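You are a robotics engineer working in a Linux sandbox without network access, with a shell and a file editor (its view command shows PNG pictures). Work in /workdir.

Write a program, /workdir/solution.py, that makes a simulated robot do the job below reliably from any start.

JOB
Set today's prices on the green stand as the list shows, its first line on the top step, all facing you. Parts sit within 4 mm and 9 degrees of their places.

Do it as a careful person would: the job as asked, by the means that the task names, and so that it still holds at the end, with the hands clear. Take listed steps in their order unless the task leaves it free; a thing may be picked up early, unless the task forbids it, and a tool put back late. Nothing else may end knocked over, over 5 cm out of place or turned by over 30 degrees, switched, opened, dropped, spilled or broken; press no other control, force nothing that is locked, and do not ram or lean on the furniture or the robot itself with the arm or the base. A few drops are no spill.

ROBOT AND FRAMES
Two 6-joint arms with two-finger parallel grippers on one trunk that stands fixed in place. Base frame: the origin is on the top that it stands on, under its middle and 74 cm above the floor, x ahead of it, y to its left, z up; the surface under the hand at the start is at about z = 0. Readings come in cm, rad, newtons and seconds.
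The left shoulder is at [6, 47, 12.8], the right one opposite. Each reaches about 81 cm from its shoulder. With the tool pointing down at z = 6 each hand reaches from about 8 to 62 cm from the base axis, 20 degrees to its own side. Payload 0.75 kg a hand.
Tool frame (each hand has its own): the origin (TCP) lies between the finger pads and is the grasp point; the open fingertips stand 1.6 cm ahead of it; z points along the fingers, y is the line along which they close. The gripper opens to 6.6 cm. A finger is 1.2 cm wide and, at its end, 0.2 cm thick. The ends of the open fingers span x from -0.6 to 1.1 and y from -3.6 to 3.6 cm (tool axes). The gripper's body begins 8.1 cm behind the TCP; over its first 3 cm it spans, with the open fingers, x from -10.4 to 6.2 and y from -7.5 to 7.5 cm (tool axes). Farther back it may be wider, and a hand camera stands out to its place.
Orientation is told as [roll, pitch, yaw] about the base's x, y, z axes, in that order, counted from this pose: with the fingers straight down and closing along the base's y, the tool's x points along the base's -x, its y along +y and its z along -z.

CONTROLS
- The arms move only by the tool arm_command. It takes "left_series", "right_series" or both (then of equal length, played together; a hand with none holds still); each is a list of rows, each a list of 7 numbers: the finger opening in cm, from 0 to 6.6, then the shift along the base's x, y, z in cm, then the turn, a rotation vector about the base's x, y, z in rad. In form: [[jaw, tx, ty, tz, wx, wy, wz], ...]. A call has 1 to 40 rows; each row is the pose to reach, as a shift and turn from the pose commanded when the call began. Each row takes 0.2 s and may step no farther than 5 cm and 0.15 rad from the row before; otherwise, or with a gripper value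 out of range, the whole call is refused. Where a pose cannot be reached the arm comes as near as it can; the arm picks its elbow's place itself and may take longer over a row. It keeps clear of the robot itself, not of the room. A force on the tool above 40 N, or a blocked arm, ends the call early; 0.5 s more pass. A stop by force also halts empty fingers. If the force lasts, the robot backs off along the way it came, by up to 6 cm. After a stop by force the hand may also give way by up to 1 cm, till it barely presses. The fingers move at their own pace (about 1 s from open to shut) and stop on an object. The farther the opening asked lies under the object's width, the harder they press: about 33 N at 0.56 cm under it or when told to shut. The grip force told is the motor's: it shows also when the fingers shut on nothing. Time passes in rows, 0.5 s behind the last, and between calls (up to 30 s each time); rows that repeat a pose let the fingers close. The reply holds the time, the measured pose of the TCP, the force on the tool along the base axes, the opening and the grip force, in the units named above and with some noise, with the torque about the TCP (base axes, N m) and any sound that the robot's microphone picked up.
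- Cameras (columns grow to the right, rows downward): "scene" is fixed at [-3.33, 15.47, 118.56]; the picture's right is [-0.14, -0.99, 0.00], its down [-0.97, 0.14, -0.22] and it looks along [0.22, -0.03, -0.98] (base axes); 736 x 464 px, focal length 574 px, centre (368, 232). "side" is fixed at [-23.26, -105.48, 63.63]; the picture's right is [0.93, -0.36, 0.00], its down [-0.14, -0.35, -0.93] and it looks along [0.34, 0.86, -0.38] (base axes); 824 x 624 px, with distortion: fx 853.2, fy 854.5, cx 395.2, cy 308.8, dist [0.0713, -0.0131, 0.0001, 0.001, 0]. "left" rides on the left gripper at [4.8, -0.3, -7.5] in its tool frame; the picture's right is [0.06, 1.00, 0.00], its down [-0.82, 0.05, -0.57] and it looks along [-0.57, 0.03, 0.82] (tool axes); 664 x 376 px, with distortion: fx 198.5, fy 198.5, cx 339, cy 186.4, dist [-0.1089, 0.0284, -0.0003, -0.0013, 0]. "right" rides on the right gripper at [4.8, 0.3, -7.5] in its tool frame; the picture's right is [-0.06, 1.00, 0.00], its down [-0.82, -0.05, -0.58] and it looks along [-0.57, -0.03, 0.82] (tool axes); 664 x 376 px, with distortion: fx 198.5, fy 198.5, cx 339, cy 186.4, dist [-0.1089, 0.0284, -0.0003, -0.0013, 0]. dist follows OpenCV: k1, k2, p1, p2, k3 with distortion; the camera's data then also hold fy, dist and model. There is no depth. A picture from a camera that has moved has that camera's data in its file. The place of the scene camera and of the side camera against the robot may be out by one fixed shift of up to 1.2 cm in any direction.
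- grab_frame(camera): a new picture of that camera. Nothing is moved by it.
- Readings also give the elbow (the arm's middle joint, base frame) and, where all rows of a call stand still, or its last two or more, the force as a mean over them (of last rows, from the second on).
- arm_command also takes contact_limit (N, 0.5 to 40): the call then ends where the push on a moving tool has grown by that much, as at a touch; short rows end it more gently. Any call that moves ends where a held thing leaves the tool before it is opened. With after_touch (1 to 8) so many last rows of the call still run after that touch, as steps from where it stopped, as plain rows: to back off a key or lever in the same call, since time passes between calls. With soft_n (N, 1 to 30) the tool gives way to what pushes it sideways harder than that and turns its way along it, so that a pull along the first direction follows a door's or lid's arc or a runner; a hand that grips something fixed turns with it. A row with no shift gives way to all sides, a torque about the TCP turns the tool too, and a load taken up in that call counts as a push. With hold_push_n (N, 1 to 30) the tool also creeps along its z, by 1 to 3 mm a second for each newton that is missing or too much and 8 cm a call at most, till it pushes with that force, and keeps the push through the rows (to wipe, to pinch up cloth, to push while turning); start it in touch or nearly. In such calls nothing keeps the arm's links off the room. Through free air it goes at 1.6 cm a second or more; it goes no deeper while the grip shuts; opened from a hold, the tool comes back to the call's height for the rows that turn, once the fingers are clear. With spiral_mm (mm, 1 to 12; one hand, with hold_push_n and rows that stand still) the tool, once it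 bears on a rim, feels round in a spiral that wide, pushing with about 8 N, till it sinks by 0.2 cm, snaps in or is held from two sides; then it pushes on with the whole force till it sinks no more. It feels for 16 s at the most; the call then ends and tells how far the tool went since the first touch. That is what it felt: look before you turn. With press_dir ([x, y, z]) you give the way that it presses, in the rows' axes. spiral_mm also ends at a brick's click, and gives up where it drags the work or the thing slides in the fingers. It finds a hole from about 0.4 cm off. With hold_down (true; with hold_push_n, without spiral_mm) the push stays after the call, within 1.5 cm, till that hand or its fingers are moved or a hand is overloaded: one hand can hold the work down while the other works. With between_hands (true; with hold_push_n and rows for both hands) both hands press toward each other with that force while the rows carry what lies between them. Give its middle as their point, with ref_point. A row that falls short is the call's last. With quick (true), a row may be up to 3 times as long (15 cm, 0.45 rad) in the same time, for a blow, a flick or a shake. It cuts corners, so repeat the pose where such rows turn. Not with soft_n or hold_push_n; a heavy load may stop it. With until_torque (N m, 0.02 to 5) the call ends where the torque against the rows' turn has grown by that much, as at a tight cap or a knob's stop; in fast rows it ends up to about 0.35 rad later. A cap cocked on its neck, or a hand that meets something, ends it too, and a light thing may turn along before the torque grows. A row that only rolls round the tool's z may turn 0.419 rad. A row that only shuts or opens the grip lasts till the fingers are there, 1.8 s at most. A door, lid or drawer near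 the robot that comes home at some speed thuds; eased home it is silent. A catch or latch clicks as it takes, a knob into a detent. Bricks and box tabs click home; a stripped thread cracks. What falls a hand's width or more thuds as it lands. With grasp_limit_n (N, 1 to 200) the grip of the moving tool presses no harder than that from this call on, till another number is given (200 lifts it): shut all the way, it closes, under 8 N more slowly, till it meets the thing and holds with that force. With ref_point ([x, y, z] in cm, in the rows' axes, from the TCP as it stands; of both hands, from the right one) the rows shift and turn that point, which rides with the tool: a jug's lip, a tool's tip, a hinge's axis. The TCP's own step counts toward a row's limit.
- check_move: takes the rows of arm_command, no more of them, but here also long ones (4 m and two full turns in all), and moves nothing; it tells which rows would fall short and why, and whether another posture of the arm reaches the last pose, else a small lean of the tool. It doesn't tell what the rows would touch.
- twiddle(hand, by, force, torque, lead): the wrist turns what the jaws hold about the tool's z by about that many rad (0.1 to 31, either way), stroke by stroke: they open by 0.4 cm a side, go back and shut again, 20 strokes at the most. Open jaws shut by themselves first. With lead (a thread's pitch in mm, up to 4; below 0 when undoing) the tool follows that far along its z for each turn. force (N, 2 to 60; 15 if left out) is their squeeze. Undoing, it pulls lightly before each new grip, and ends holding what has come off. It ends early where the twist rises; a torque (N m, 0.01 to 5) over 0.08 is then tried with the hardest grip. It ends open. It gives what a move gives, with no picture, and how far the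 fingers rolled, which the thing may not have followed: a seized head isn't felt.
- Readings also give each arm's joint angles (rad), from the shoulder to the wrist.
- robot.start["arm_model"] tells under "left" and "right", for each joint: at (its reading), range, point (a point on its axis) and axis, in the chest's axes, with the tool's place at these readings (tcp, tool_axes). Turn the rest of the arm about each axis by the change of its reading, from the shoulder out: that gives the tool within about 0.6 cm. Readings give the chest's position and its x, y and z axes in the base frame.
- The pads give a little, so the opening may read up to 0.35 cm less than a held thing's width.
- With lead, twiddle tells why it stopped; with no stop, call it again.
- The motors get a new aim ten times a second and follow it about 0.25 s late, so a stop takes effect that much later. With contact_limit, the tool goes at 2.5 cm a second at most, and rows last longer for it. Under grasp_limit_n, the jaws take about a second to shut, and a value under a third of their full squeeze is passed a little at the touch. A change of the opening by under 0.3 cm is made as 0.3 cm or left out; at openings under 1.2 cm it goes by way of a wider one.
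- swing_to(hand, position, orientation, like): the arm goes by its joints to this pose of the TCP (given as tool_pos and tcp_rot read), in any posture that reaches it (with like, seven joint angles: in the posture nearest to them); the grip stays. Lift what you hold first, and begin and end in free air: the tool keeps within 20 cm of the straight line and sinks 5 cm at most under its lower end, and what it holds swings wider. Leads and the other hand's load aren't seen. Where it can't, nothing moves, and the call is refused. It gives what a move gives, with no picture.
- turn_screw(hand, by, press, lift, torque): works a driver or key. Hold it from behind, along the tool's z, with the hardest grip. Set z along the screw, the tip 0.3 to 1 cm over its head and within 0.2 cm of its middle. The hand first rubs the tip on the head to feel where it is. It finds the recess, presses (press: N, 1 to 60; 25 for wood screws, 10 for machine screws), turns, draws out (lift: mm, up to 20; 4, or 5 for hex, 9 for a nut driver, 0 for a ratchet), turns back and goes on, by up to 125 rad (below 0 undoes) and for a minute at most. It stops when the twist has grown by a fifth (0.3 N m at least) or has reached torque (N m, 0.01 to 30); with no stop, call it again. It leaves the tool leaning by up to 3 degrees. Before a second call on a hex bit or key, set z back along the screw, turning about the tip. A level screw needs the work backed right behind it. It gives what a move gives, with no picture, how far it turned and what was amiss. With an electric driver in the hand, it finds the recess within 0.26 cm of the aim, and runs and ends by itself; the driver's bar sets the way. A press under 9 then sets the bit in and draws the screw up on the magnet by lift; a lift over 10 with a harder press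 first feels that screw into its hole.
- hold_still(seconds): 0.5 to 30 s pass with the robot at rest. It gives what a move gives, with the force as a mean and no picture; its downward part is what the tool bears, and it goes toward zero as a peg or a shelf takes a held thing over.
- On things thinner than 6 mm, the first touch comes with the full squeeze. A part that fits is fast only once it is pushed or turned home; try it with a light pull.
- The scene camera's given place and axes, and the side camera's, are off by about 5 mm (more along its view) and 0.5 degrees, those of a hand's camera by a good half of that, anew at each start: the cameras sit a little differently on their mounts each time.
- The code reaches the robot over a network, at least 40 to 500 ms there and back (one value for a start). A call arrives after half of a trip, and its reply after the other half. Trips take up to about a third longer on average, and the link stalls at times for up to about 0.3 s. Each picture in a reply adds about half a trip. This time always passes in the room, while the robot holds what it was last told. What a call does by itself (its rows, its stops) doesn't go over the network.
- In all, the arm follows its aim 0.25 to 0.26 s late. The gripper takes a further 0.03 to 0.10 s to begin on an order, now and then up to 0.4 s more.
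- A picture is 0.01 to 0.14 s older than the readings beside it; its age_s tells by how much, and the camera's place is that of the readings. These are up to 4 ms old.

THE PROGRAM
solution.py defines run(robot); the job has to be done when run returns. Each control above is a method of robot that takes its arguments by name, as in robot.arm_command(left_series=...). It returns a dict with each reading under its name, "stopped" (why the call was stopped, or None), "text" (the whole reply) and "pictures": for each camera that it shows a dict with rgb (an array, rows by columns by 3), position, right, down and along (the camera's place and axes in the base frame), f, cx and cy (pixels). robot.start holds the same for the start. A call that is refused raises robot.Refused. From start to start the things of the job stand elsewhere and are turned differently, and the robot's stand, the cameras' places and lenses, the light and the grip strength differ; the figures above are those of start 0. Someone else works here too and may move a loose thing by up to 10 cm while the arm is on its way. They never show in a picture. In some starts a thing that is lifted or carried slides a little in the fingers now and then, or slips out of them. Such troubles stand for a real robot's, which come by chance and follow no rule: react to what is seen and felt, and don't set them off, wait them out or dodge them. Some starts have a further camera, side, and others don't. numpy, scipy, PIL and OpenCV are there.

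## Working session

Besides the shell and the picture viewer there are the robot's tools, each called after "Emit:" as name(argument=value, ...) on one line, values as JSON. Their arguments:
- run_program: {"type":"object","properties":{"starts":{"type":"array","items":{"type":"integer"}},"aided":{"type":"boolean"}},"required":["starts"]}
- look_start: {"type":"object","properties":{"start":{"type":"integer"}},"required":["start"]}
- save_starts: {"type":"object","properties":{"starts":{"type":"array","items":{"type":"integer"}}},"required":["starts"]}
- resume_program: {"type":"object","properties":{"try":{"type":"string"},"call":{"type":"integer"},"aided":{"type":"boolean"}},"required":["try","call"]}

Start 0 reads:
time_s: 0.0
left_tool_pos: [29.43, 19.83, 30.49]
left_tcp_rot: [0.009, 0.007, 0.0]
left_wrist_force: [-0.2, -0.3, -1.5]
left_ft_torque: [-0.05, -0.02, 0.0]
left_gripper_width: 6.6
left_finger_force: 0.0
left_joint angles: [0.859, 0.04, 0.0, 1.264, 0.0, 1.85, 0.859]
left_elbow: [10.69, 41.6, 42.51]
right_tool_pos: [34.87, -6.51, 25.23]
right_tcp_rot: [-0.012, 0.007, 0.002]
right_wrist_force: [-0.4, -1.3, -0.4]
right_ft_torque: [0.0, -0.02, -0.01]
right_gripper_width: 6.6
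right_finger_force: 0.1
right_joint angles: [0.953, 0.62, 0.0, 0.56, 0.0, 1.976, 0.949]
right_elbow: [18.89, -28.89, 33.81]
chest position: [-0.0, 0.0, 12.8]
chest axes: [[1.0, 0.0, 0.0], [0.0, 1.0, 0.0], [0.0, 0.0, 1.0]]
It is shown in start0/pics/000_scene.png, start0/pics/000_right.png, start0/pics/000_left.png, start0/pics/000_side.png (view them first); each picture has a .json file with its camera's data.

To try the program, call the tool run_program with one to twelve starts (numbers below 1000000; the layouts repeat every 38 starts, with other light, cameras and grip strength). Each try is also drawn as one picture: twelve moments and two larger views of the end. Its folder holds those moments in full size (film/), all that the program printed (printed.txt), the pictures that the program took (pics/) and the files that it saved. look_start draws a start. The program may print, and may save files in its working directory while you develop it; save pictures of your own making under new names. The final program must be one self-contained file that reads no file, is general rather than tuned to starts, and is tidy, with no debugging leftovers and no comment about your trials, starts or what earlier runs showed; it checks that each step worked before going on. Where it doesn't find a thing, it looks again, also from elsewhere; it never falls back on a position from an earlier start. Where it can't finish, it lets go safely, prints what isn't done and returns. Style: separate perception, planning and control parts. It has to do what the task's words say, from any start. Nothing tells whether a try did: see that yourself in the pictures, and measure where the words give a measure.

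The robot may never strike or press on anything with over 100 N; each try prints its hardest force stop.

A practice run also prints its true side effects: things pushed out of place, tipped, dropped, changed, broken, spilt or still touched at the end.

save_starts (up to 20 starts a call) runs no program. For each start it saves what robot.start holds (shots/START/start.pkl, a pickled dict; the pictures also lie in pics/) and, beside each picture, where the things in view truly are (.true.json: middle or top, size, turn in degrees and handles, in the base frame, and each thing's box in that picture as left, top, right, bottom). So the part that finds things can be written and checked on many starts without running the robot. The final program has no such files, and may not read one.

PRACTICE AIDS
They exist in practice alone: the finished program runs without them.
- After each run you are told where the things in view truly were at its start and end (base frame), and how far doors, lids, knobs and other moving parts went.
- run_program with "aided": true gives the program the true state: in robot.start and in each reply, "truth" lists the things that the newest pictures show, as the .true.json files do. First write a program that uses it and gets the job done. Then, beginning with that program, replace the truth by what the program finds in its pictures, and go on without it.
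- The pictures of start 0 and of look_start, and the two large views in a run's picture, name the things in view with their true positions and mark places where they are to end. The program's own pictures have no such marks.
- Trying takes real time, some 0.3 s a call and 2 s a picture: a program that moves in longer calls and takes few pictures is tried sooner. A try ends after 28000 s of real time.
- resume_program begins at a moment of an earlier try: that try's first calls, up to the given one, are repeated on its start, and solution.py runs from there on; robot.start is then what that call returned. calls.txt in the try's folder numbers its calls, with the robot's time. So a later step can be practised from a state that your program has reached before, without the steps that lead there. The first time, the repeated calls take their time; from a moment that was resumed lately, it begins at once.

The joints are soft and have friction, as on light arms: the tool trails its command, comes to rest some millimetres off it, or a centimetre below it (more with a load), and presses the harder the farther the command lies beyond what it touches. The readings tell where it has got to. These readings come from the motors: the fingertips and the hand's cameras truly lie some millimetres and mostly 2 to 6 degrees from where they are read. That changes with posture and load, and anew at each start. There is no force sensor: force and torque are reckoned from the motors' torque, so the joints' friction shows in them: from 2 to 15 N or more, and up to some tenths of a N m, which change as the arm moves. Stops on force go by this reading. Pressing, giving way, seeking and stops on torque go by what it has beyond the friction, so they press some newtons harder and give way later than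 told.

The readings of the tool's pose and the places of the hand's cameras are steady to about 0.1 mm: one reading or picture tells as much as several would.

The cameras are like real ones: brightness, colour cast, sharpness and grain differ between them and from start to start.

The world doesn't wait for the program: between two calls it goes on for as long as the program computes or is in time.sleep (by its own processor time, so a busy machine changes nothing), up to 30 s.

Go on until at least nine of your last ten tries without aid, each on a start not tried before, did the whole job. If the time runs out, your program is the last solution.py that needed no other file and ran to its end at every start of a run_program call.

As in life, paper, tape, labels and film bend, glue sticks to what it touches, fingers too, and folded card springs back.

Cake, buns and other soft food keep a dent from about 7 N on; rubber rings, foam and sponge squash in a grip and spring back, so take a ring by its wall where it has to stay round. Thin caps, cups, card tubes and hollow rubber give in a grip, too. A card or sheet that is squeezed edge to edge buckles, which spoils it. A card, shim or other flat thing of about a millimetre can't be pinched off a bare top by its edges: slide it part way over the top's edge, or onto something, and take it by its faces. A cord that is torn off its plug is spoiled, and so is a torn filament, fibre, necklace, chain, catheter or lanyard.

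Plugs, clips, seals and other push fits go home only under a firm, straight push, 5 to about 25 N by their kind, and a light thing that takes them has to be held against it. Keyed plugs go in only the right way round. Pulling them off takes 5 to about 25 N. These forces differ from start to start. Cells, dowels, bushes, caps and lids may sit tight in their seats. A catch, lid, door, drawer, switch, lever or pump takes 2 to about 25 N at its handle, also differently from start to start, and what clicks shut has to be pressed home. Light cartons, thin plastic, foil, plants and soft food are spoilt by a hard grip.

```bash
cd /workdir; ls -laR . | head -60; cat start0/pics/*.json; nproc; free -g; python3 -V; pip list 2>/dev/null
```

```text
.:
total 16
drwxr-xr-x  4 agent agent 4096 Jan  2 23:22 .
drwxr-xr-x 22 root  root  4096 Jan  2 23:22 ..
drwxr-xr-x  2 agent agent 4096 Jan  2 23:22 pics
drwxr-xr-x  3 agent agent 4096 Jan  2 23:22 start0

./pics:
total 8
drwxr-xr-x 2 agent agent 4096 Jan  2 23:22 .
drwxr-xr-x 4 agent agent 4096 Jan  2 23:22 ..

./start0:
total 12
drwxr-xr-x 3 agent agent 4096 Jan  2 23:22 .
drwxr-xr-x 4 agent agent 4096 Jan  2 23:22 ..
drwxr-xr-x 2 agent agent 4096 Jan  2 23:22 pics

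./start0/pics:
total 1780
drwxr-xr-x 2 agent agent   4096 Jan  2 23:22 .
drwxr-xr-x 3 agent agent   4096 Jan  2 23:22 ..
-rw-r--r-- 1 agent agent    274 Jan  1  1970 000_left.json
-rw-r--r-- 1 agent agent 288056 Jan  1  1970 000_left.png
-rw-r--r-- 1 agent agent    277 Jan  1  1970 000_right.json
-rw-r--r-- 1 agent agent 294783 Jan  1  1970 000_right.png
-rw-r--r-- 1 agent agent    197 Jan  1  1970 000_scene.json
-rw-r--r-- 1 agent agent 484378 Jan  1  1970 000_scene.png
-rw-r--r-- 1 agent agent    275 Jan  1  1970 000_side.json
-rw-r--r-- 1 agent agent 724694 Jan  1  1970 000_side.png
{"position": [24.79, 19.36, 38.0], "right": [-0.0595, 0.9982, 0.0077], "down": [0.8213, 0.0446, 0.5689], "along": [0.5674, 0.0401, -0.8224], "f": 198.5, "cx": 339.0, "cy": 186.4, "fy": 198.5, "dist": [-0.1089, 0.0284, -0.0003, -0.0013, 0], "model": "radial", "age_s": 0.031}{"position": [30.27, -6.23, 32.83], "right": [0.0588, 0.9982, -0.0136], "down": [0.8211, -0.0406, 0.5694], "along": [0.5678, -0.0446, -0.8219], "f": 198.5, "cx": 339.0, "cy": 186.4, "fy": 198.5, "dist": [-0.1089, 0.0284, -0.0003, -0.0013, 0], "model": "radial", "age_s": 0.027}{"position": [-3.33, 15.47, 118.56], "right": [-0.1389, -0.9903, 0.0], "down": [-0.9662, 0.1355, -0.2194], "along": [0.2172, -0.0305, -0.9756], "f": 573.9, "cx": 368.0, "cy": 232.0, "age_s": 0.018}{"position": [-23.26, -105.48, 63.63], "right": [0.9317, -0.3633, 0.0], "down": [-0.1364, -0.3499, -0.9268], "along": [0.3367, 0.8635, -0.3755], "f": 853.2, "cx": 395.2, "cy": 308.8, "fy": 854.5, "dist": [0.0713, -0.0131, 0.0001, 0.001, 0], "model": "radial", "age_s": 0.036}2
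               total        used        free      shared  buff/cache   available
Mem:               3           0           3           0           0           3
Swap:              0           0           0
Python 3.13.15
```

View /workdir/start0/pics/000_scene.png

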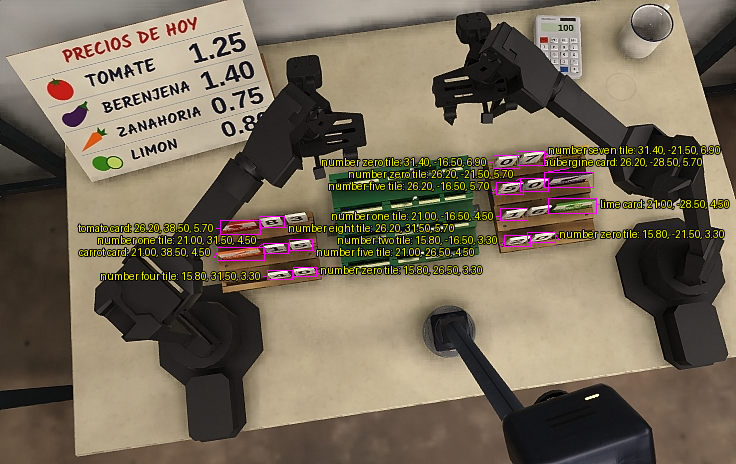

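View /workdir/start0/pics/000_right.png

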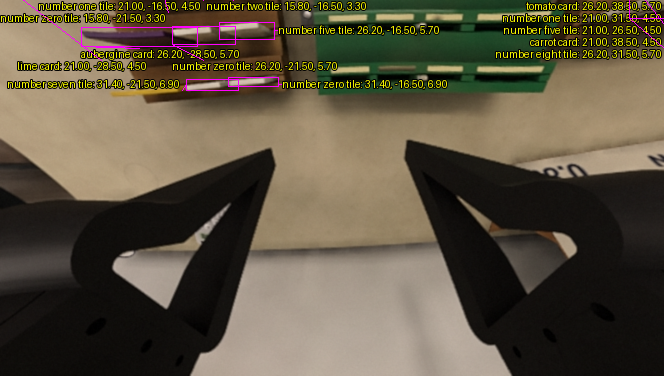

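View /workdir/start0/pics/000_left.png

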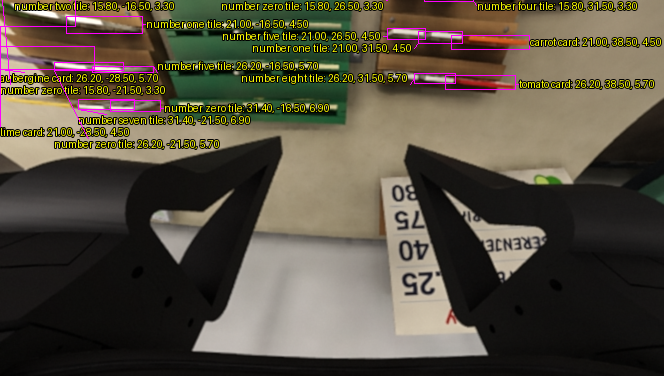

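View /workdir/start0/pics/000_side.png

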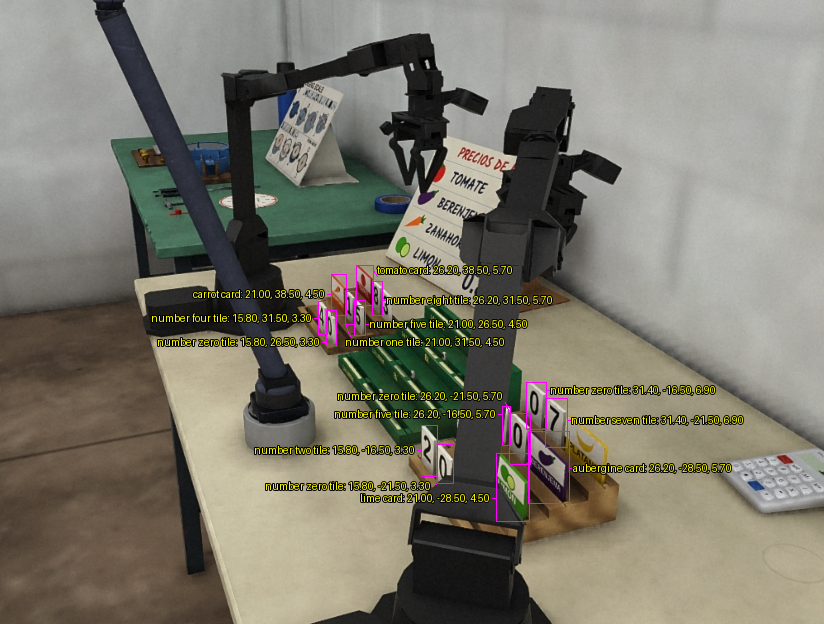

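Emit:
save_starts(starts=[0,1,2,3,4,5,6,7,8,9,10,11,12,13,14,15,16,17,18,19])

```text
shots/0: start.pkl, pics/000_scene.true.json, pics/000_right.true.json, pics/000_left.true.json, pics/000_side.true.json
shots/1: start.pkl, pics/000_scene.true.json, pics/000_right.true.json, pics/000_left.true.json, pics/000_side.true.json
shots/2: start.pkl, pics/000_scene.true.json, pics/000_right.true.json, pics/000_left.true.json, pics/000_side.true.json
shots/3: start.pkl, pics/000_scene.true.json, pics/000_right.true.json, pics/000_left.true.json, pics/000_side.true.json
shots/4: start.pkl, pics/000_scene.true.json, pics/000_right.true.json, pics/000_left.true.json, pics/000_side.true.json
shots/5: start.pkl, pics/000_scene.true.json, pics/000_right.true.json, pics/000_left.true.json, pics/000_side.true.json
shots/6: start.pkl, pics/000_scene.true.json, pics/000_right.true.json, pics/000_left.true.json, pics/000_side.true.json
shots/7: start.pkl, pics/000_scene.true.json, pics/000_right.true.json, pics/000_left.true.json, pics/000_side.true.json
shots/8: start.pkl, pics/000_scene.true.json, pics/000_right.true.json, pics/000_left.true.json, pics/000_side.true.json
shots/9: start.pkl, pics/000_scene.true.json, pics/000_right.true.json, pics/000_left.true.json, pics/000_side.true.json
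shots/10: start.pkl, pics/000_scene.true.json, pics/000_right.true.json, pics/000_left.true.json, pics/000_side.true.json
shots/11: start.pkl, pics/000_scene.true.json, pics/000_right.true.json, pics/000_left.true.json, pics/000_side.true.json
shots/12: start.pkl, pics/000_scene.true.json, pics/000_right.true.json, pics/000_left.true.json, pics/000_side.true.json
shots/13: start.pkl, pics/000_scene.true.json, pics/000_right.true.json, pics/000_left.true.json, pics/000_side.true.json
shots/14: start.pkl, pics/000_scene.true.json, pics/000_right.true.json, pics/000_left.true.json, pics/000_side.true.json
shots/15: start.pkl, pics/000_scene.true.json, pics/000_right.true.json, pics/000_left.true.json, pics/000_side.true.json
shots/16: start.pkl, pics/000_scene.true.json, pics/000_right.true.json, pics/000_left.true.json, pics/000_side.true.json
shots/17: start.pkl, pics/000_scene.true.json, pics/000_right.true.json, pics/000_left.true.json, pics/000_side.true.json
shots/18: start.pkl, pics/000_scene.true.json, pics/000_right.true.json, pics/000_left.true.json, pics/000_side.true.json
shots/19: start.pkl, pics/000_scene.true.json, pics/000_right.true.json, pics/000_left.true.json, pics/000_side.true.json
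```

```bash
cd /workdir; cat > t1.py <<'E'
import pickle,numpy as np
s=pickle.load(open('shots/0/start.pkl','rb'))
for k,v in s.items():
    if k=='pictures':
        for c,p in v.items(): print(c,{a:(b if a!='rgb' else b.shape) for a,b in p.items()})
    else: print(k,':',v)
for i in range(20):
    s=pickle.load(open(f'shots/{i}/start.pkl','rb'))
    print(i,s['left_tool_pos'],s['right_tool_pos'],s['left_tcp_rot'],s['chest position'] if 'chest position' in s else None)
    for c,p in s['pictures'].items(): print('   ',c,p['rgb'].shape,p['position'],p['along'],p['f'],p.get('dist'))
E
python3 t1.py; python3 -c "
import sys,os
for p in sys.path:
    if 'site-packages' in p: print(os.listdir(p))"
```

```text
stopped : None
text : time_s: 0.0
left_tool_pos: [29.43, 19.83, 30.49]
left_tcp_rot: [0.009, 0.007, 0.0]
left_wrist_force: [-0.2, -0.3, -1.5]
left_ft_torque: [-0.05, -0.02, 0.0]
left_gripper_width: 6.6
left_finger_force: 0.0
left_joint angles: [0.859, 0.04, 0.0, 1.264, 0.0, 1.85, 0.859]
left_elbow: [10.69, 41.6, 42.51]
right_tool_pos: [34.87, -6.51, 25.23]
right_tcp_rot: [-0.012, 0.007, 0.002]
right_wrist_force: [-0.4, -1.3, -0.4]
right_ft_torque: [0.0, -0.02, -0.01]
right_gripper_width: 6.6
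right_finger_force: 0.1
right_joint angles: [0.953, 0.62, 0.0, 0.56, 0.0, 1.976, 0.949]
right_elbow: [18.89, -28.89, 33.81]
chest position: [-0.0, 0.0, 12.8]
chest axes: [[1.0, 0.0, 0.0], [0.0, 1.0, 0.0], [0.0, 0.0, 1.0]]
time_s : 0.0
left_tool_pos : [29.43, 19.83, 30.49]
left_tcp_rot : [0.009, 0.007, 0.0]
left_wrist_force : [-0.2, -0.3, -1.5]
left_ft_torque : [-0.05, -0.02, 0.0]
left_gripper_width : 6.6
left_finger_force : 0.0
left_joint angles : [0.859, 0.04, 0.0, 1.264, 0.0, 1.85, 0.859]
left_elbow : [10.69, 41.6, 42.51]
right_tool_pos : [34.87, -6.51, 25.23]
right_tcp_rot : [-0.012, 0.007, 0.002]
right_wrist_force : [-0.4, -1.3, -0.4]
right_ft_torque : [0.0, -0.02, -0.01]
right_gripper_width : 6.6
right_finger_force : 0.1
right_joint angles : [0.953, 0.62, 0.0, 0.56, 0.0, 1.976, 0.949]
right_elbow : [18.89, -28.89, 33.81]
chest position : [-0.0, 0.0, 12.8]
chest axes : [[1.0, 0.0, 0.0], [0.0, 1.0, 0.0], [0.0, 0.0, 1.0]]
scene {'position': array([ -3.33,  15.47, 118.56]), 'right': array([-0.1389, -0.9903,  0.    ]), 'down': array([-0.9662,  0.1355, -0.2194]), 'along': array([ 0.2172, -0.0305, -0.9756]), 'f': 573.9, 'cx': 368.0, 'cy': 232.0, 'age_s': 0.018, 'rgb': (464, 736, 3)}
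right {'position': array([30.27, -6.23, 32.83]), 'right': array([ 0.0588,  0.9982, -0.0136]), 'down': array([ 0.8211, -0.0406,  0.5694]), 'along': array([ 0.5678, -0.0446, -0.8219]), 'f': 198.5, 'cx': 339.0, 'cy': 186.4, 'fy': 198.5, 'dist': array([-0.1089,  0.0284, -0.0003, -0.0013,  0.    ]), 'model': 'radial', 'age_s': 0.027, 'rgb': (376, 664, 3)}
left {'position': array([24.79, 19.36, 38.  ]), 'right': array([-0.0595,  0.9982,  0.0077]), 'down': array([0.8213, 0.0446, 0.5689]), 'along': array([ 0.5674,  0.0401, -0.8224]), 'f': 198.5, 'cx': 339.0, 'cy': 186.4, 'fy': 198.5, 'dist': array([-0.1089,  0.0284, -0.0003, -0.0013,  0.    ]), 'model': 'radial', 'age_s': 0.031, 'rgb': (376, 664, 3)}
side {'position': array([ -23.26, -105.48,   63.63]), 'right': array([ 0.9317, -0.3633,  0.    ]), 'down': array([-0.1364, -0.3499, -0.9268]), 'along': array([ 0.3367,  0.8635, -0.3755]), 'f': 853.2, 'cx': 395.2, 'cy': 308.8, 'fy': 854.5, 'dist': array([ 0.0713, -0.0131,  0.0001,  0.001 ,  0.    ]), 'model': 'radial', 'age_s': 0.036, 'rgb': (624, 824, 3)}
arm_model : {'left': {'at': [0.85905, 0.04084, 0.0, 1.26275, 0.00052, 1.8497, 0.85853], 'range': [[-3.05433, 3.05433], [-1.81514, 1.22173], [0.0, 0.0], [0.03491, 3.10669], [-3.05433, 3.05433], [-1.8326, 2.19911], [-3.05433, 3.05433]], 'point': [[6.0, 47.0, -4.8], [6.0, 47.0, 0.0], [6.0, 47.0, 0.0], [10.68, 41.57, 29.74], [23.28, 26.96, 35.02], [29.58, 19.66, 37.66], [29.5, 19.74, 27.18]], 'axis': [[0.0, 0.0, -1.0], [0.7573, 0.6531, 0.0], [0.0, 0.0, 0.0], [0.7573, 0.6531, 0.0], [-0.6299, 0.7304, -0.2641], [0.7574, 0.653, -0.0005], [0.0079, -0.0085, 0.9999]], 'slides': [False, False, False, False, False, False, False], 'tcp': [29.43, 19.83, 17.69], 'tool_axes': [[-1.0, -0.0001, 0.0071], [-0.0001, 1.0, 0.0085], [-0.0071, 0.0085, -0.9999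]]}, 'right': {'at': [0.95208, 0.61959, 0.0, 0.56008, -0.00087, 1.97606, 0.94963], 'range': [[-3.05433, 3.05433], [-1.81514, 1.22173], [0.0, 0.0], [0.03491, 3.10669], [-3.05433, 3.05433], [-1.8326, 2.19911], [-3.05433, 3.05433]], 'point': [[6.0, -47.0, -4.8], [6.0, -47.0, 0.0], [6.0, -47.0, 0.0], [18.91, -28.86, 20.97], [29.64, -13.8, 28.6], [35.0, -6.26, 32.41], [34.92, -6.39, 21.93]], 'axis': [[0.0, 0.0, 1.0], [-0.8147, 0.5799, 0.0], [0.0, 0.0, 0.0], [-0.8147, 0.5799, 0.0], [0.5361, 0.7531, 0.3813], [-0.8145, 0.5802, -0.0008], [-0.0075, -0.0119, -0.9999]], 'slides': [False, False, False, False, False, False, False], 'tcp': [34.86, -6.5, 12.44], 'tool_axes': [[-1.0, -0.0014, 0.0067], [-0.0015, 0.9999, -0.0119], [-0.0067, -0.0119, -0.9999]]}}
0 [29.43, 19.83, 30.49] [34.87, -6.51, 25.23] [0.009, 0.007, 0.0] [-0.0, 0.0, 12.8]
    scene (464, 736, 3) [ -3.33  15.47 118.56] [ 0.2172 -0.0305 -0.9756] 573.9 None
    right (376, 664, 3) [30.27 -6.23 32.83] [ 0.5678 -0.0446 -0.8219] 198.5 [-0.1089  0.0284 -0.0003 -0.0013  0.    ]
    left (376, 664, 3) [24.79 19.36 38.  ] [ 0.5674  0.0401 -0.8224] 198.5 [-0.1089  0.0284 -0.0003 -0.0013  0.    ]
    side (624, 824, 3) [ -23.26 -105.48   63.63] [ 0.3367  0.8635 -0.3755] 853.2 [ 0.0713 -0.0131  0.0001  0.001   0.    ]
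1 [38.31, 34.93, 25.43] [30.04, -47.04, 32.55] [0.003, 0.009, 0.0] [0.0, -0.02, 12.81]
    scene (464, 736, 3) [-28.99   6.15 152.76] [ 0.3174 -0.0183 -0.9481] 637.4 None
    right (376, 664, 3) [ 25.45 -46.83  40.15] [ 0.5683 -0.0358 -0.8221] 198.5 [-0.1089  0.0284 -0.0003 -0.0013  0.    ]
    left (376, 664, 3) [33.71 34.5  32.99] [ 0.5667  0.035  -0.8232] 198.5 [-0.1089  0.0284 -0.0003 -0.0013  0.    ]
    side (624, 824, 3) [-37.69 -76.93  55.71] [ 0.6162  0.7026 -0.356 ] 750.0 [ 0.0713 -0.0131  0.0001  0.001   0.    ]
2 [27.38, 22.56, 31.8] [28.87, -3.44, 27.7] [0.009, 0.007, -0.002] [0.01, 0.02, 12.8]
    scene (464, 736, 3) [ -9.14  24.37 113.58] [ 0.2543 -0.13   -0.9584] 555.1 None
    right (376, 664, 3) [24.3  -3.12 35.29] [ 0.5685 -0.0478 -0.8213] 198.5 [-0.1089  0.0284 -0.0003 -0.0013  0.    ]
    left (376, 664, 3) [22.76 22.09 39.35] [ 0.5689  0.0397 -0.8215] 198.5 [-0.1089  0.0284 -0.0003 -0.0013  0.    ]
    side (624, 824, 3) [-53.21  65.91  60.11] [ 0.7458 -0.5236 -0.4118] 620.1 [ 0.0713 -0.0131  0.0001  0.001   0.    ]
3 [35.06, 22.93, 25.31] [34.98, -5.9, 25.13] [0.01, 0.011, 0.002] [-0.0, 0.0, 12.79]
    scene (464, 736, 3) [-20.76   3.31 111.54] [ 0.3354  0.0726 -0.9393] 637.4 None
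    right (376, 664, 3) [30.42 -5.62 32.73] [ 0.5661 -0.045  -0.8231] 198.5 [-0.1089  0.0284 -0.0003 -0.0013  0.    ]
    left (376, 664, 3) [30.48 22.45 32.88] [ 0.5654  0.0433 -0.8237] 198.5 [-0.1089  0.0284 -0.0003 -0.0013  0.    ]
    side (624, 824, 3) [-34.44 -63.55  54.4 ] [ 0.5591  0.7206 -0.4101] 853.2 [ 0.0713 -0.0131  0.0001  0.001   0.    ]
4 [32.84, 25.95, 25.41] [28.48, -5.73, 28.91] [0.007, 0.009, 0.0] [0.0, -0.01, 12.8]
    scene (464, 736, 3) [ -4.79  28.05 112.64] [ 0.2255 -0.1822 -0.9571] 575.2 None
    right (376, 664, 3) [23.93 -5.45 36.47] [ 0.5662 -0.0461 -0.823 ] 198.5 [-0.1089  0.0284 -0.0003 -0.0013  0.    ]
    left (376, 664, 3) [28.25 25.5  32.96] [ 0.566   0.0404 -0.8234] 198.5 [-0.1089  0.0284 -0.0003 -0.0013  0.    ]
    side (624, 824, 3) [-63.26  55.    43.46] [ 0.8537 -0.4577 -0.2482] 610.3 [ 0.0713 -0.0131  0.0001  0.001   0.    ]
5 [41.04, 32.9, 25.32] [34.91, -6.3, 25.17] [0.007, 0.012, 0.0] [-0.0, -0.01, 12.8]
    scene (464, 736, 3) [  9.55  34.52 118.73] [ 0.1128 -0.1408 -0.9836] 535.4 None
    right (376, 664, 3) [30.34 -6.   32.74] [ 0.5672 -0.0442 -0.8223] 198.5 [-0.1089  0.0284 -0.0003 -0.0013  0.    ]
    left (376, 664, 3) [36.46 32.45 32.89] [ 0.5646  0.041  -0.8243] 198.5 [-0.1089  0.0284 -0.0003 -0.0013  0.    ]
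    side (624, 824, 3) [-106.59  -86.93   90.57] [ 0.722   0.5463 -0.4246] 853.2 [ 0.0713 -0.0131  0.0001  0.001   0.    ]
6 [29.15, 20.25, 29.11] [35.08, -5.19, 25.14] [0.011, 0.007, 0.002] [0.0, -0.01, 12.81]
    scene (464, 736, 3) [-13.7    7.2  115.55] [ 0.3256  0.0667 -0.9431] 637.4 None
    right (376, 664, 3) [30.53 -4.9  32.72] [ 0.5669 -0.0448 -0.8225] 198.5 [-0.1089  0.0284 -0.0003 -0.0013  0.    ]
    left (376, 664, 3) [24.54 19.75 36.65] [ 0.5678  0.0423 -0.8221] 198.5 [-0.1089  0.0284 -0.0003 -0.0013  0.    ]
    side (624, 824, 3) [ 22.02 109.73  47.18] [ 0.0254 -0.9242 -0.3811] 751.0 [ 0.0713 -0.0131  0.0001  0.001   0.    ]
7 [30.19, 18.59, 29.6] [28.81, -3.47, 25.16] [0.009, 0.007, 0.0] [0.01, -0.01, 12.81]
    scene (464, 736, 3) [ -3.18  12.85 119.25] [ 0.1807  0.0031 -0.9835] 609.7 None
    right (376, 664, 3) [24.23 -3.2  32.76] [ 0.5691 -0.0421 -0.8213] 198.5 [-0.1089  0.0284 -0.0003 -0.0013  0.    ]
    left (376, 664, 3) [25.59 18.1  37.15] [ 0.5684  0.0434 -0.8216] 198.5 [-0.1089  0.0284 -0.0003 -0.0013  0.    ]
    side (624, 824, 3) [-65.23 -83.72  61.09] [ 0.6459  0.6843 -0.3383] 853.2 [ 0.0713 -0.0131  0.0001  0.001   0.    ]
8 [30.54, 17.99, 25.38] [28.89, -2.96, 25.2] [0.009, 0.007, -0.002] [-0.0, 0.0, 12.78]
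    scene (464, 736, 3) [ -8.8    7.41 115.25] [ 0.2536  0.0453 -0.9663] 595.2 None
    right (376, 664, 3) [24.3  -2.65 32.78] [ 0.5682 -0.0439 -0.8217] 198.5 [-0.1089  0.0284 -0.0003 -0.0013  0.    ]
    left (376, 664, 3) [25.9  17.52 32.92] [ 0.5689  0.0433 -0.8213] 198.5 [-0.1089  0.0284 -0.0003 -0.0013  0.    ]
    side (624, 824, 3) [ 15.51 107.03  38.93] [ 0.1063 -0.9552 -0.2763] 848.9 [ 0.0713 -0.0131  0.0001  0.001   0.    ]
9 [29.93, 19.03, 28.97] [28.74, -3.99, 25.27] [0.007, 0.005, 0.001] [0.01, -0.01, 12.8]
    scene (464, 736, 3) [ -8.67  19.45 113.48] [ 0.2441 -0.0935 -0.9652] 556.7 None
    right (376, 664, 3) [24.15 -3.7  32.85] [ 0.5694 -0.0439 -0.8209] 198.5 [-0.1089  0.0284 -0.0003 -0.0013  0.    ]
    left (376, 664, 3) [25.3  18.57 36.51] [ 0.57    0.0401 -0.8207] 198.5 [-0.1089  0.0284 -0.0003 -0.0013  0.    ]
    side (624, 824, 3) [ 55.23 -74.75  41.83] [-0.4771  0.8128 -0.3344] 730.0 [ 0.0713 -0.0131  0.0001  0.001   0.    ]
10 [33.59, 24.98, 25.32] [28.79, -3.92, 25.18] [0.009, 0.011, 0.002] [-0.0, 0.01, 12.8]
    scene (464, 736, 3) [  3.77  17.17 117.8 ] [ 0.1021 -0.0381 -0.994 ] 572.6 None
    right (376, 664, 3) [24.23 -3.64 32.75] [ 0.5684 -0.0454 -0.8215] 198.5 [-0.1089  0.0284 -0.0003 -0.0013  0.    ]
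    left (376, 664, 3) [29.01 24.48 32.89] [ 0.5658  0.042  -0.8235] 198.5 [-0.1089  0.0284 -0.0003 -0.0013  0.    ]
    side (624, 824, 3) [ -32.01 -102.04   65.91] [ 0.4037  0.8312 -0.3824] 853.2 [ 0.0713 -0.0131  0.0001  0.001   0.    ]
11 [32.7, 13.74, 25.36] [31.99, -15.28, 25.25] [0.009, 0.007, 0.0] [-0.0, -0.0, 12.81]
    scene (464, 736, 3) [-15.91  14.85 117.86] [ 0.3042 -0.0315 -0.9521] 611.2 None
    right (376, 664, 3) [ 27.44 -15.02  32.85] [ 0.5679 -0.0431 -0.822 ] 198.5 [-0.1089  0.0284 -0.0003 -0.0013  0.    ]
    left (376, 664, 3) [28.09 13.24 32.88] [ 0.5698  0.0417 -0.8207] 198.5 [-0.1089  0.0284 -0.0003 -0.0013  0.    ]
    side (624, 824, 3) [-43.65 -65.76  49.05] [ 0.6485  0.6834 -0.3353] 853.2 [ 0.0713 -0.0131  0.0001  0.001   0.    ]
12 [32.98, 25.78, 25.47] [28.39, -6.13, 27.84] [0.007, 0.007, -0.002] [-0.0, 0.01, 12.79]
    scene (464, 736, 3) [-13.19  36.75 112.71] [ 0.3333 -0.1458 -0.9315] 637.4 None
    right (376, 664, 3) [23.84 -5.88 35.42] [ 0.5692 -0.045  -0.821 ] 198.5 [-0.1089  0.0284 -0.0003 -0.0013  0.    ]
    left (376, 664, 3) [28.35 25.34 32.98] [ 0.5684  0.0365 -0.8219] 198.5 [-0.1089  0.0284 -0.0003 -0.0013  0.    ]
    side (624, 824, 3) [-27.74 -64.12  60.58] [ 0.525   0.7008 -0.483 ] 853.2 [ 0.0713 -0.0131  0.0001  0.001   0.    ]
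13 [37.22, 29.38, 25.39] [28.09, -7.26, 28.77] [0.007, 0.009, -0.002] [0.0, 0.0, 12.77]
    scene (464, 736, 3) [-19.5   17.67 116.17] [ 0.354  -0.0366 -0.9345] 606.8 None
    right (376, 664, 3) [23.52 -6.97 36.36] [ 0.5685 -0.0417 -0.8216] 198.5 [-0.1089  0.0284 -0.0003 -0.0013  0.    ]
    left (376, 664, 3) [32.59 28.95 32.93] [ 0.5662  0.0394 -0.8233] 198.5 [-0.1089  0.0284 -0.0003 -0.0013  0.    ]
    side (624, 824, 3) [ 11.88 116.59  36.07] [ 0.1827 -0.9544 -0.2359] 853.2 [ 0.0713 -0.0131  0.0001  0.001   0.    ]
14 [28.88, 20.57, 31.98] [35.05, -5.65, 25.18] [0.009, 0.007, 0.0] [-0.01, -0.0, 12.79]
    scene (464, 736, 3) [-29.19  20.78 147.4 ] [ 0.3409 -0.0552 -0.9385] 637.4 None
    right (376, 664, 3) [30.49 -5.39 32.75] [ 0.5679 -0.0448 -0.8219] 198.5 [-0.1089  0.0284 -0.0003 -0.0013  0.    ]
    left (376, 664, 3) [24.27 20.09 39.51] [ 0.5695  0.0406 -0.8211] 198.5 [-0.1089  0.0284 -0.0003 -0.0013  0.    ]
    side (624, 824, 3) [ 42.03 107.97  37.2 ] [-0.2152 -0.9238 -0.3168] 802.5 [ 0.0713 -0.0131  0.0001  0.001   0.    ]
15 [28.07, 21.72, 32.56] [34.23, -9.34, 25.26] [0.01, 0.007, -0.001] [0.01, -0.0, 12.8]
    scene (464, 736, 3) [-13.49  13.11 117.99] [ 0.3165  0.0268 -0.9482] 637.4 None
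    right (376, 664, 3) [29.67 -9.08 32.87] [ 0.568  -0.0428 -0.8219] 198.5 [-0.1089  0.0284 -0.0003 -0.0013  0.    ]
    left (376, 664, 3) [23.46 21.24 40.08] [ 0.5682  0.0422 -0.8218] 198.5 [-0.1089  0.0284 -0.0003 -0.0013  0.    ]
    side (624, 824, 3) [ 19.   115.34  42.  ] [ 0.0754 -0.9377 -0.3392] 853.2 [ 0.0713 -0.0131  0.0001  0.001   0.    ]
16 [33.95, 24.55, 25.44] [34.3, -8.9, 25.23] [0.007, 0.007, 0.0] [-0.01, 0.02, 12.79]
    scene (464, 736, 3) [-20.77  -1.04 112.63] [ 0.3607  0.1023 -0.9271] 597.1 None
    right (376, 664, 3) [29.77 -8.62 32.82] [ 0.5666 -0.0463 -0.8227] 198.5 [-0.1089  0.0284 -0.0003 -0.0013  0.    ]
    left (376, 664, 3) [29.31 24.08 32.98] [ 0.5682  0.0376 -0.822 ] 198.5 [-0.1089  0.0284 -0.0003 -0.0013  0.    ]
    side (624, 824, 3) [  6.97 104.91  61.16] [ 0.1878 -0.8402 -0.5088] 738.3 [ 0.0713 -0.0131  0.0001  0.001   0.    ]
17 [31.61, 27.51, 29.89] [34.87, -6.29, 25.2] [0.007, 0.009, 0.003] [-0.0, -0.0, 12.79]
    scene (464, 736, 3) [-18.22  21.09 114.9 ] [ 0.3499 -0.0304 -0.9363] 637.4 None
    right (376, 664, 3) [30.32 -6.   32.81] [ 0.565  -0.0417 -0.824 ] 198.5 [-0.1089  0.0284 -0.0003 -0.0013  0.    ]
    left (376, 664, 3) [26.99 27.02 37.43] [ 0.5654  0.0423 -0.8238] 198.5 [-0.1089  0.0284 -0.0003 -0.0013  0.    ]
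    side (624, 824, 3) [  8.91 108.89  54.14] [ 0.2012 -0.855  -0.4781] 850.6 [ 0.0713 -0.0131  0.0001  0.001   0.    ]
18 [33.28, 25.41, 25.38] [34.92, -6.24, 25.21] [0.009, 0.009, 0.002] [0.0, 0.0, 12.83]
    scene (464, 736, 3) [  1.78  15.55 119.77] [ 0.1285  0.0256 -0.9914] 587.7 None
    right (376, 664, 3) [30.35 -5.97 32.79] [ 0.5676 -0.0442 -0.8221] 198.5 [-0.1089  0.0284 -0.0003 -0.0013  0.    ]
    left (376, 664, 3) [28.71 24.91 32.93] [ 0.5674  0.0414 -0.8225] 198.5 [-0.1089  0.0284 -0.0003 -0.0013  0.    ]
    side (624, 824, 3) [-60.48 -38.43  58.9 ] [ 0.7945  0.4484 -0.4095] 806.0 [ 0.0713 -0.0131  0.0001  0.001   0.    ]
19 [29.87, 19.1, 25.37] [28.96, -2.27, 25.15] [0.011, 0.007, 0.0] [-0.02, -0.0, 12.79]
    scene (464, 736, 3) [ -7.12  23.85 112.48] [ 0.225  -0.1313 -0.9655] 586.1 None
    right (376, 664, 3) [24.4  -1.98 32.73] [ 0.5682 -0.0459 -0.8216] 198.5 [-0.1089  0.0284 -0.0003 -0.0013  0.    ]
    left (376, 664, 3) [25.25 18.61 32.91] [ 0.567   0.0425 -0.8226] 198.5 [-0.1089  0.0284 -0.0003 -0.0013  0.    ]
    side (624, 824, 3) [-31.2  -68.52  44.58] [ 0.53    0.7914 -0.3047] 853.2 [ 0.0713 -0.0131  0.0001  0.001   0.    ]
['numpy.libs', 'mujoco', 'glfw', 'absl', 'numpy', 'mujoco.libs', 'pyopengl-3.1.10.dist-info', 'scipy', 'scipy-1.16.1.dist-info', 'pillow-12.3.0.dist-info', 'fsspec-2024.12.0.dist-info', 'fsspec', 'numpy-2.3.5.dist-info', 'importlib_resources', 'absl_py-2.2.2.dist-info', 'etils', 'glfw-2.10.0.dist-info', 'OpenGL', 'zipp', 'mujoco-3.10.0.dist-info', '__pycache__', 'PIL', 'pillow.libs', 'etils-1.12.0.dist-info', 'typing_extensions-4.15.0.dist-info', 'typing_extensions.py', 'importlib_resources-6.4.4.dist-info', 'zipp-3.21.0.dist-info', 'scipy.libs']
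```

```bash
cd /workdir; mkdir -p v; cat > mont.py <<'E'
import cv2,numpy as np,sys
def mont(ims,cols,w,h):
    rows=(len(ims)+cols-1)//cols
    M=np.zeros((rows*h,cols*w,3),np.uint8)
    for i,im in enumerate(ims):
        s=min(w/im.shape[1],h/im.shape[0])
        r=cv2.resize(im,(int(im.shape[1]*s),int(im.shape[0]*s)),interpolation=cv2.INTER_AREA if s<1 else cv2.INTER_CUBIC)
        if r.ndim==2: r=np.dstack([r]*3)
        M[(i//cols)*h:(i//cols)*h+r.shape[0],(i%cols)*w:(i%cols)*w+r.shape[1]]=r
    return M
if __name__=='__main__':
    out,cols,w,h=sys.argv[1],*map(int,sys.argv[2:5])
    cv2.imwrite(out,mont([cv2.imread(f) for f in sys.argv[5:]],cols,w,h))
E
python3 mont.py v/a.png 2 900 570 shots/{0,1,2,3,4,5}/pics/000_scene.png
python3 mont.py v/b.png 3 640 420 shots/{6,7,8,9,10,11,12,13,14,15,16,17}/pics/000_scene.png
```

```text
(no output)
```

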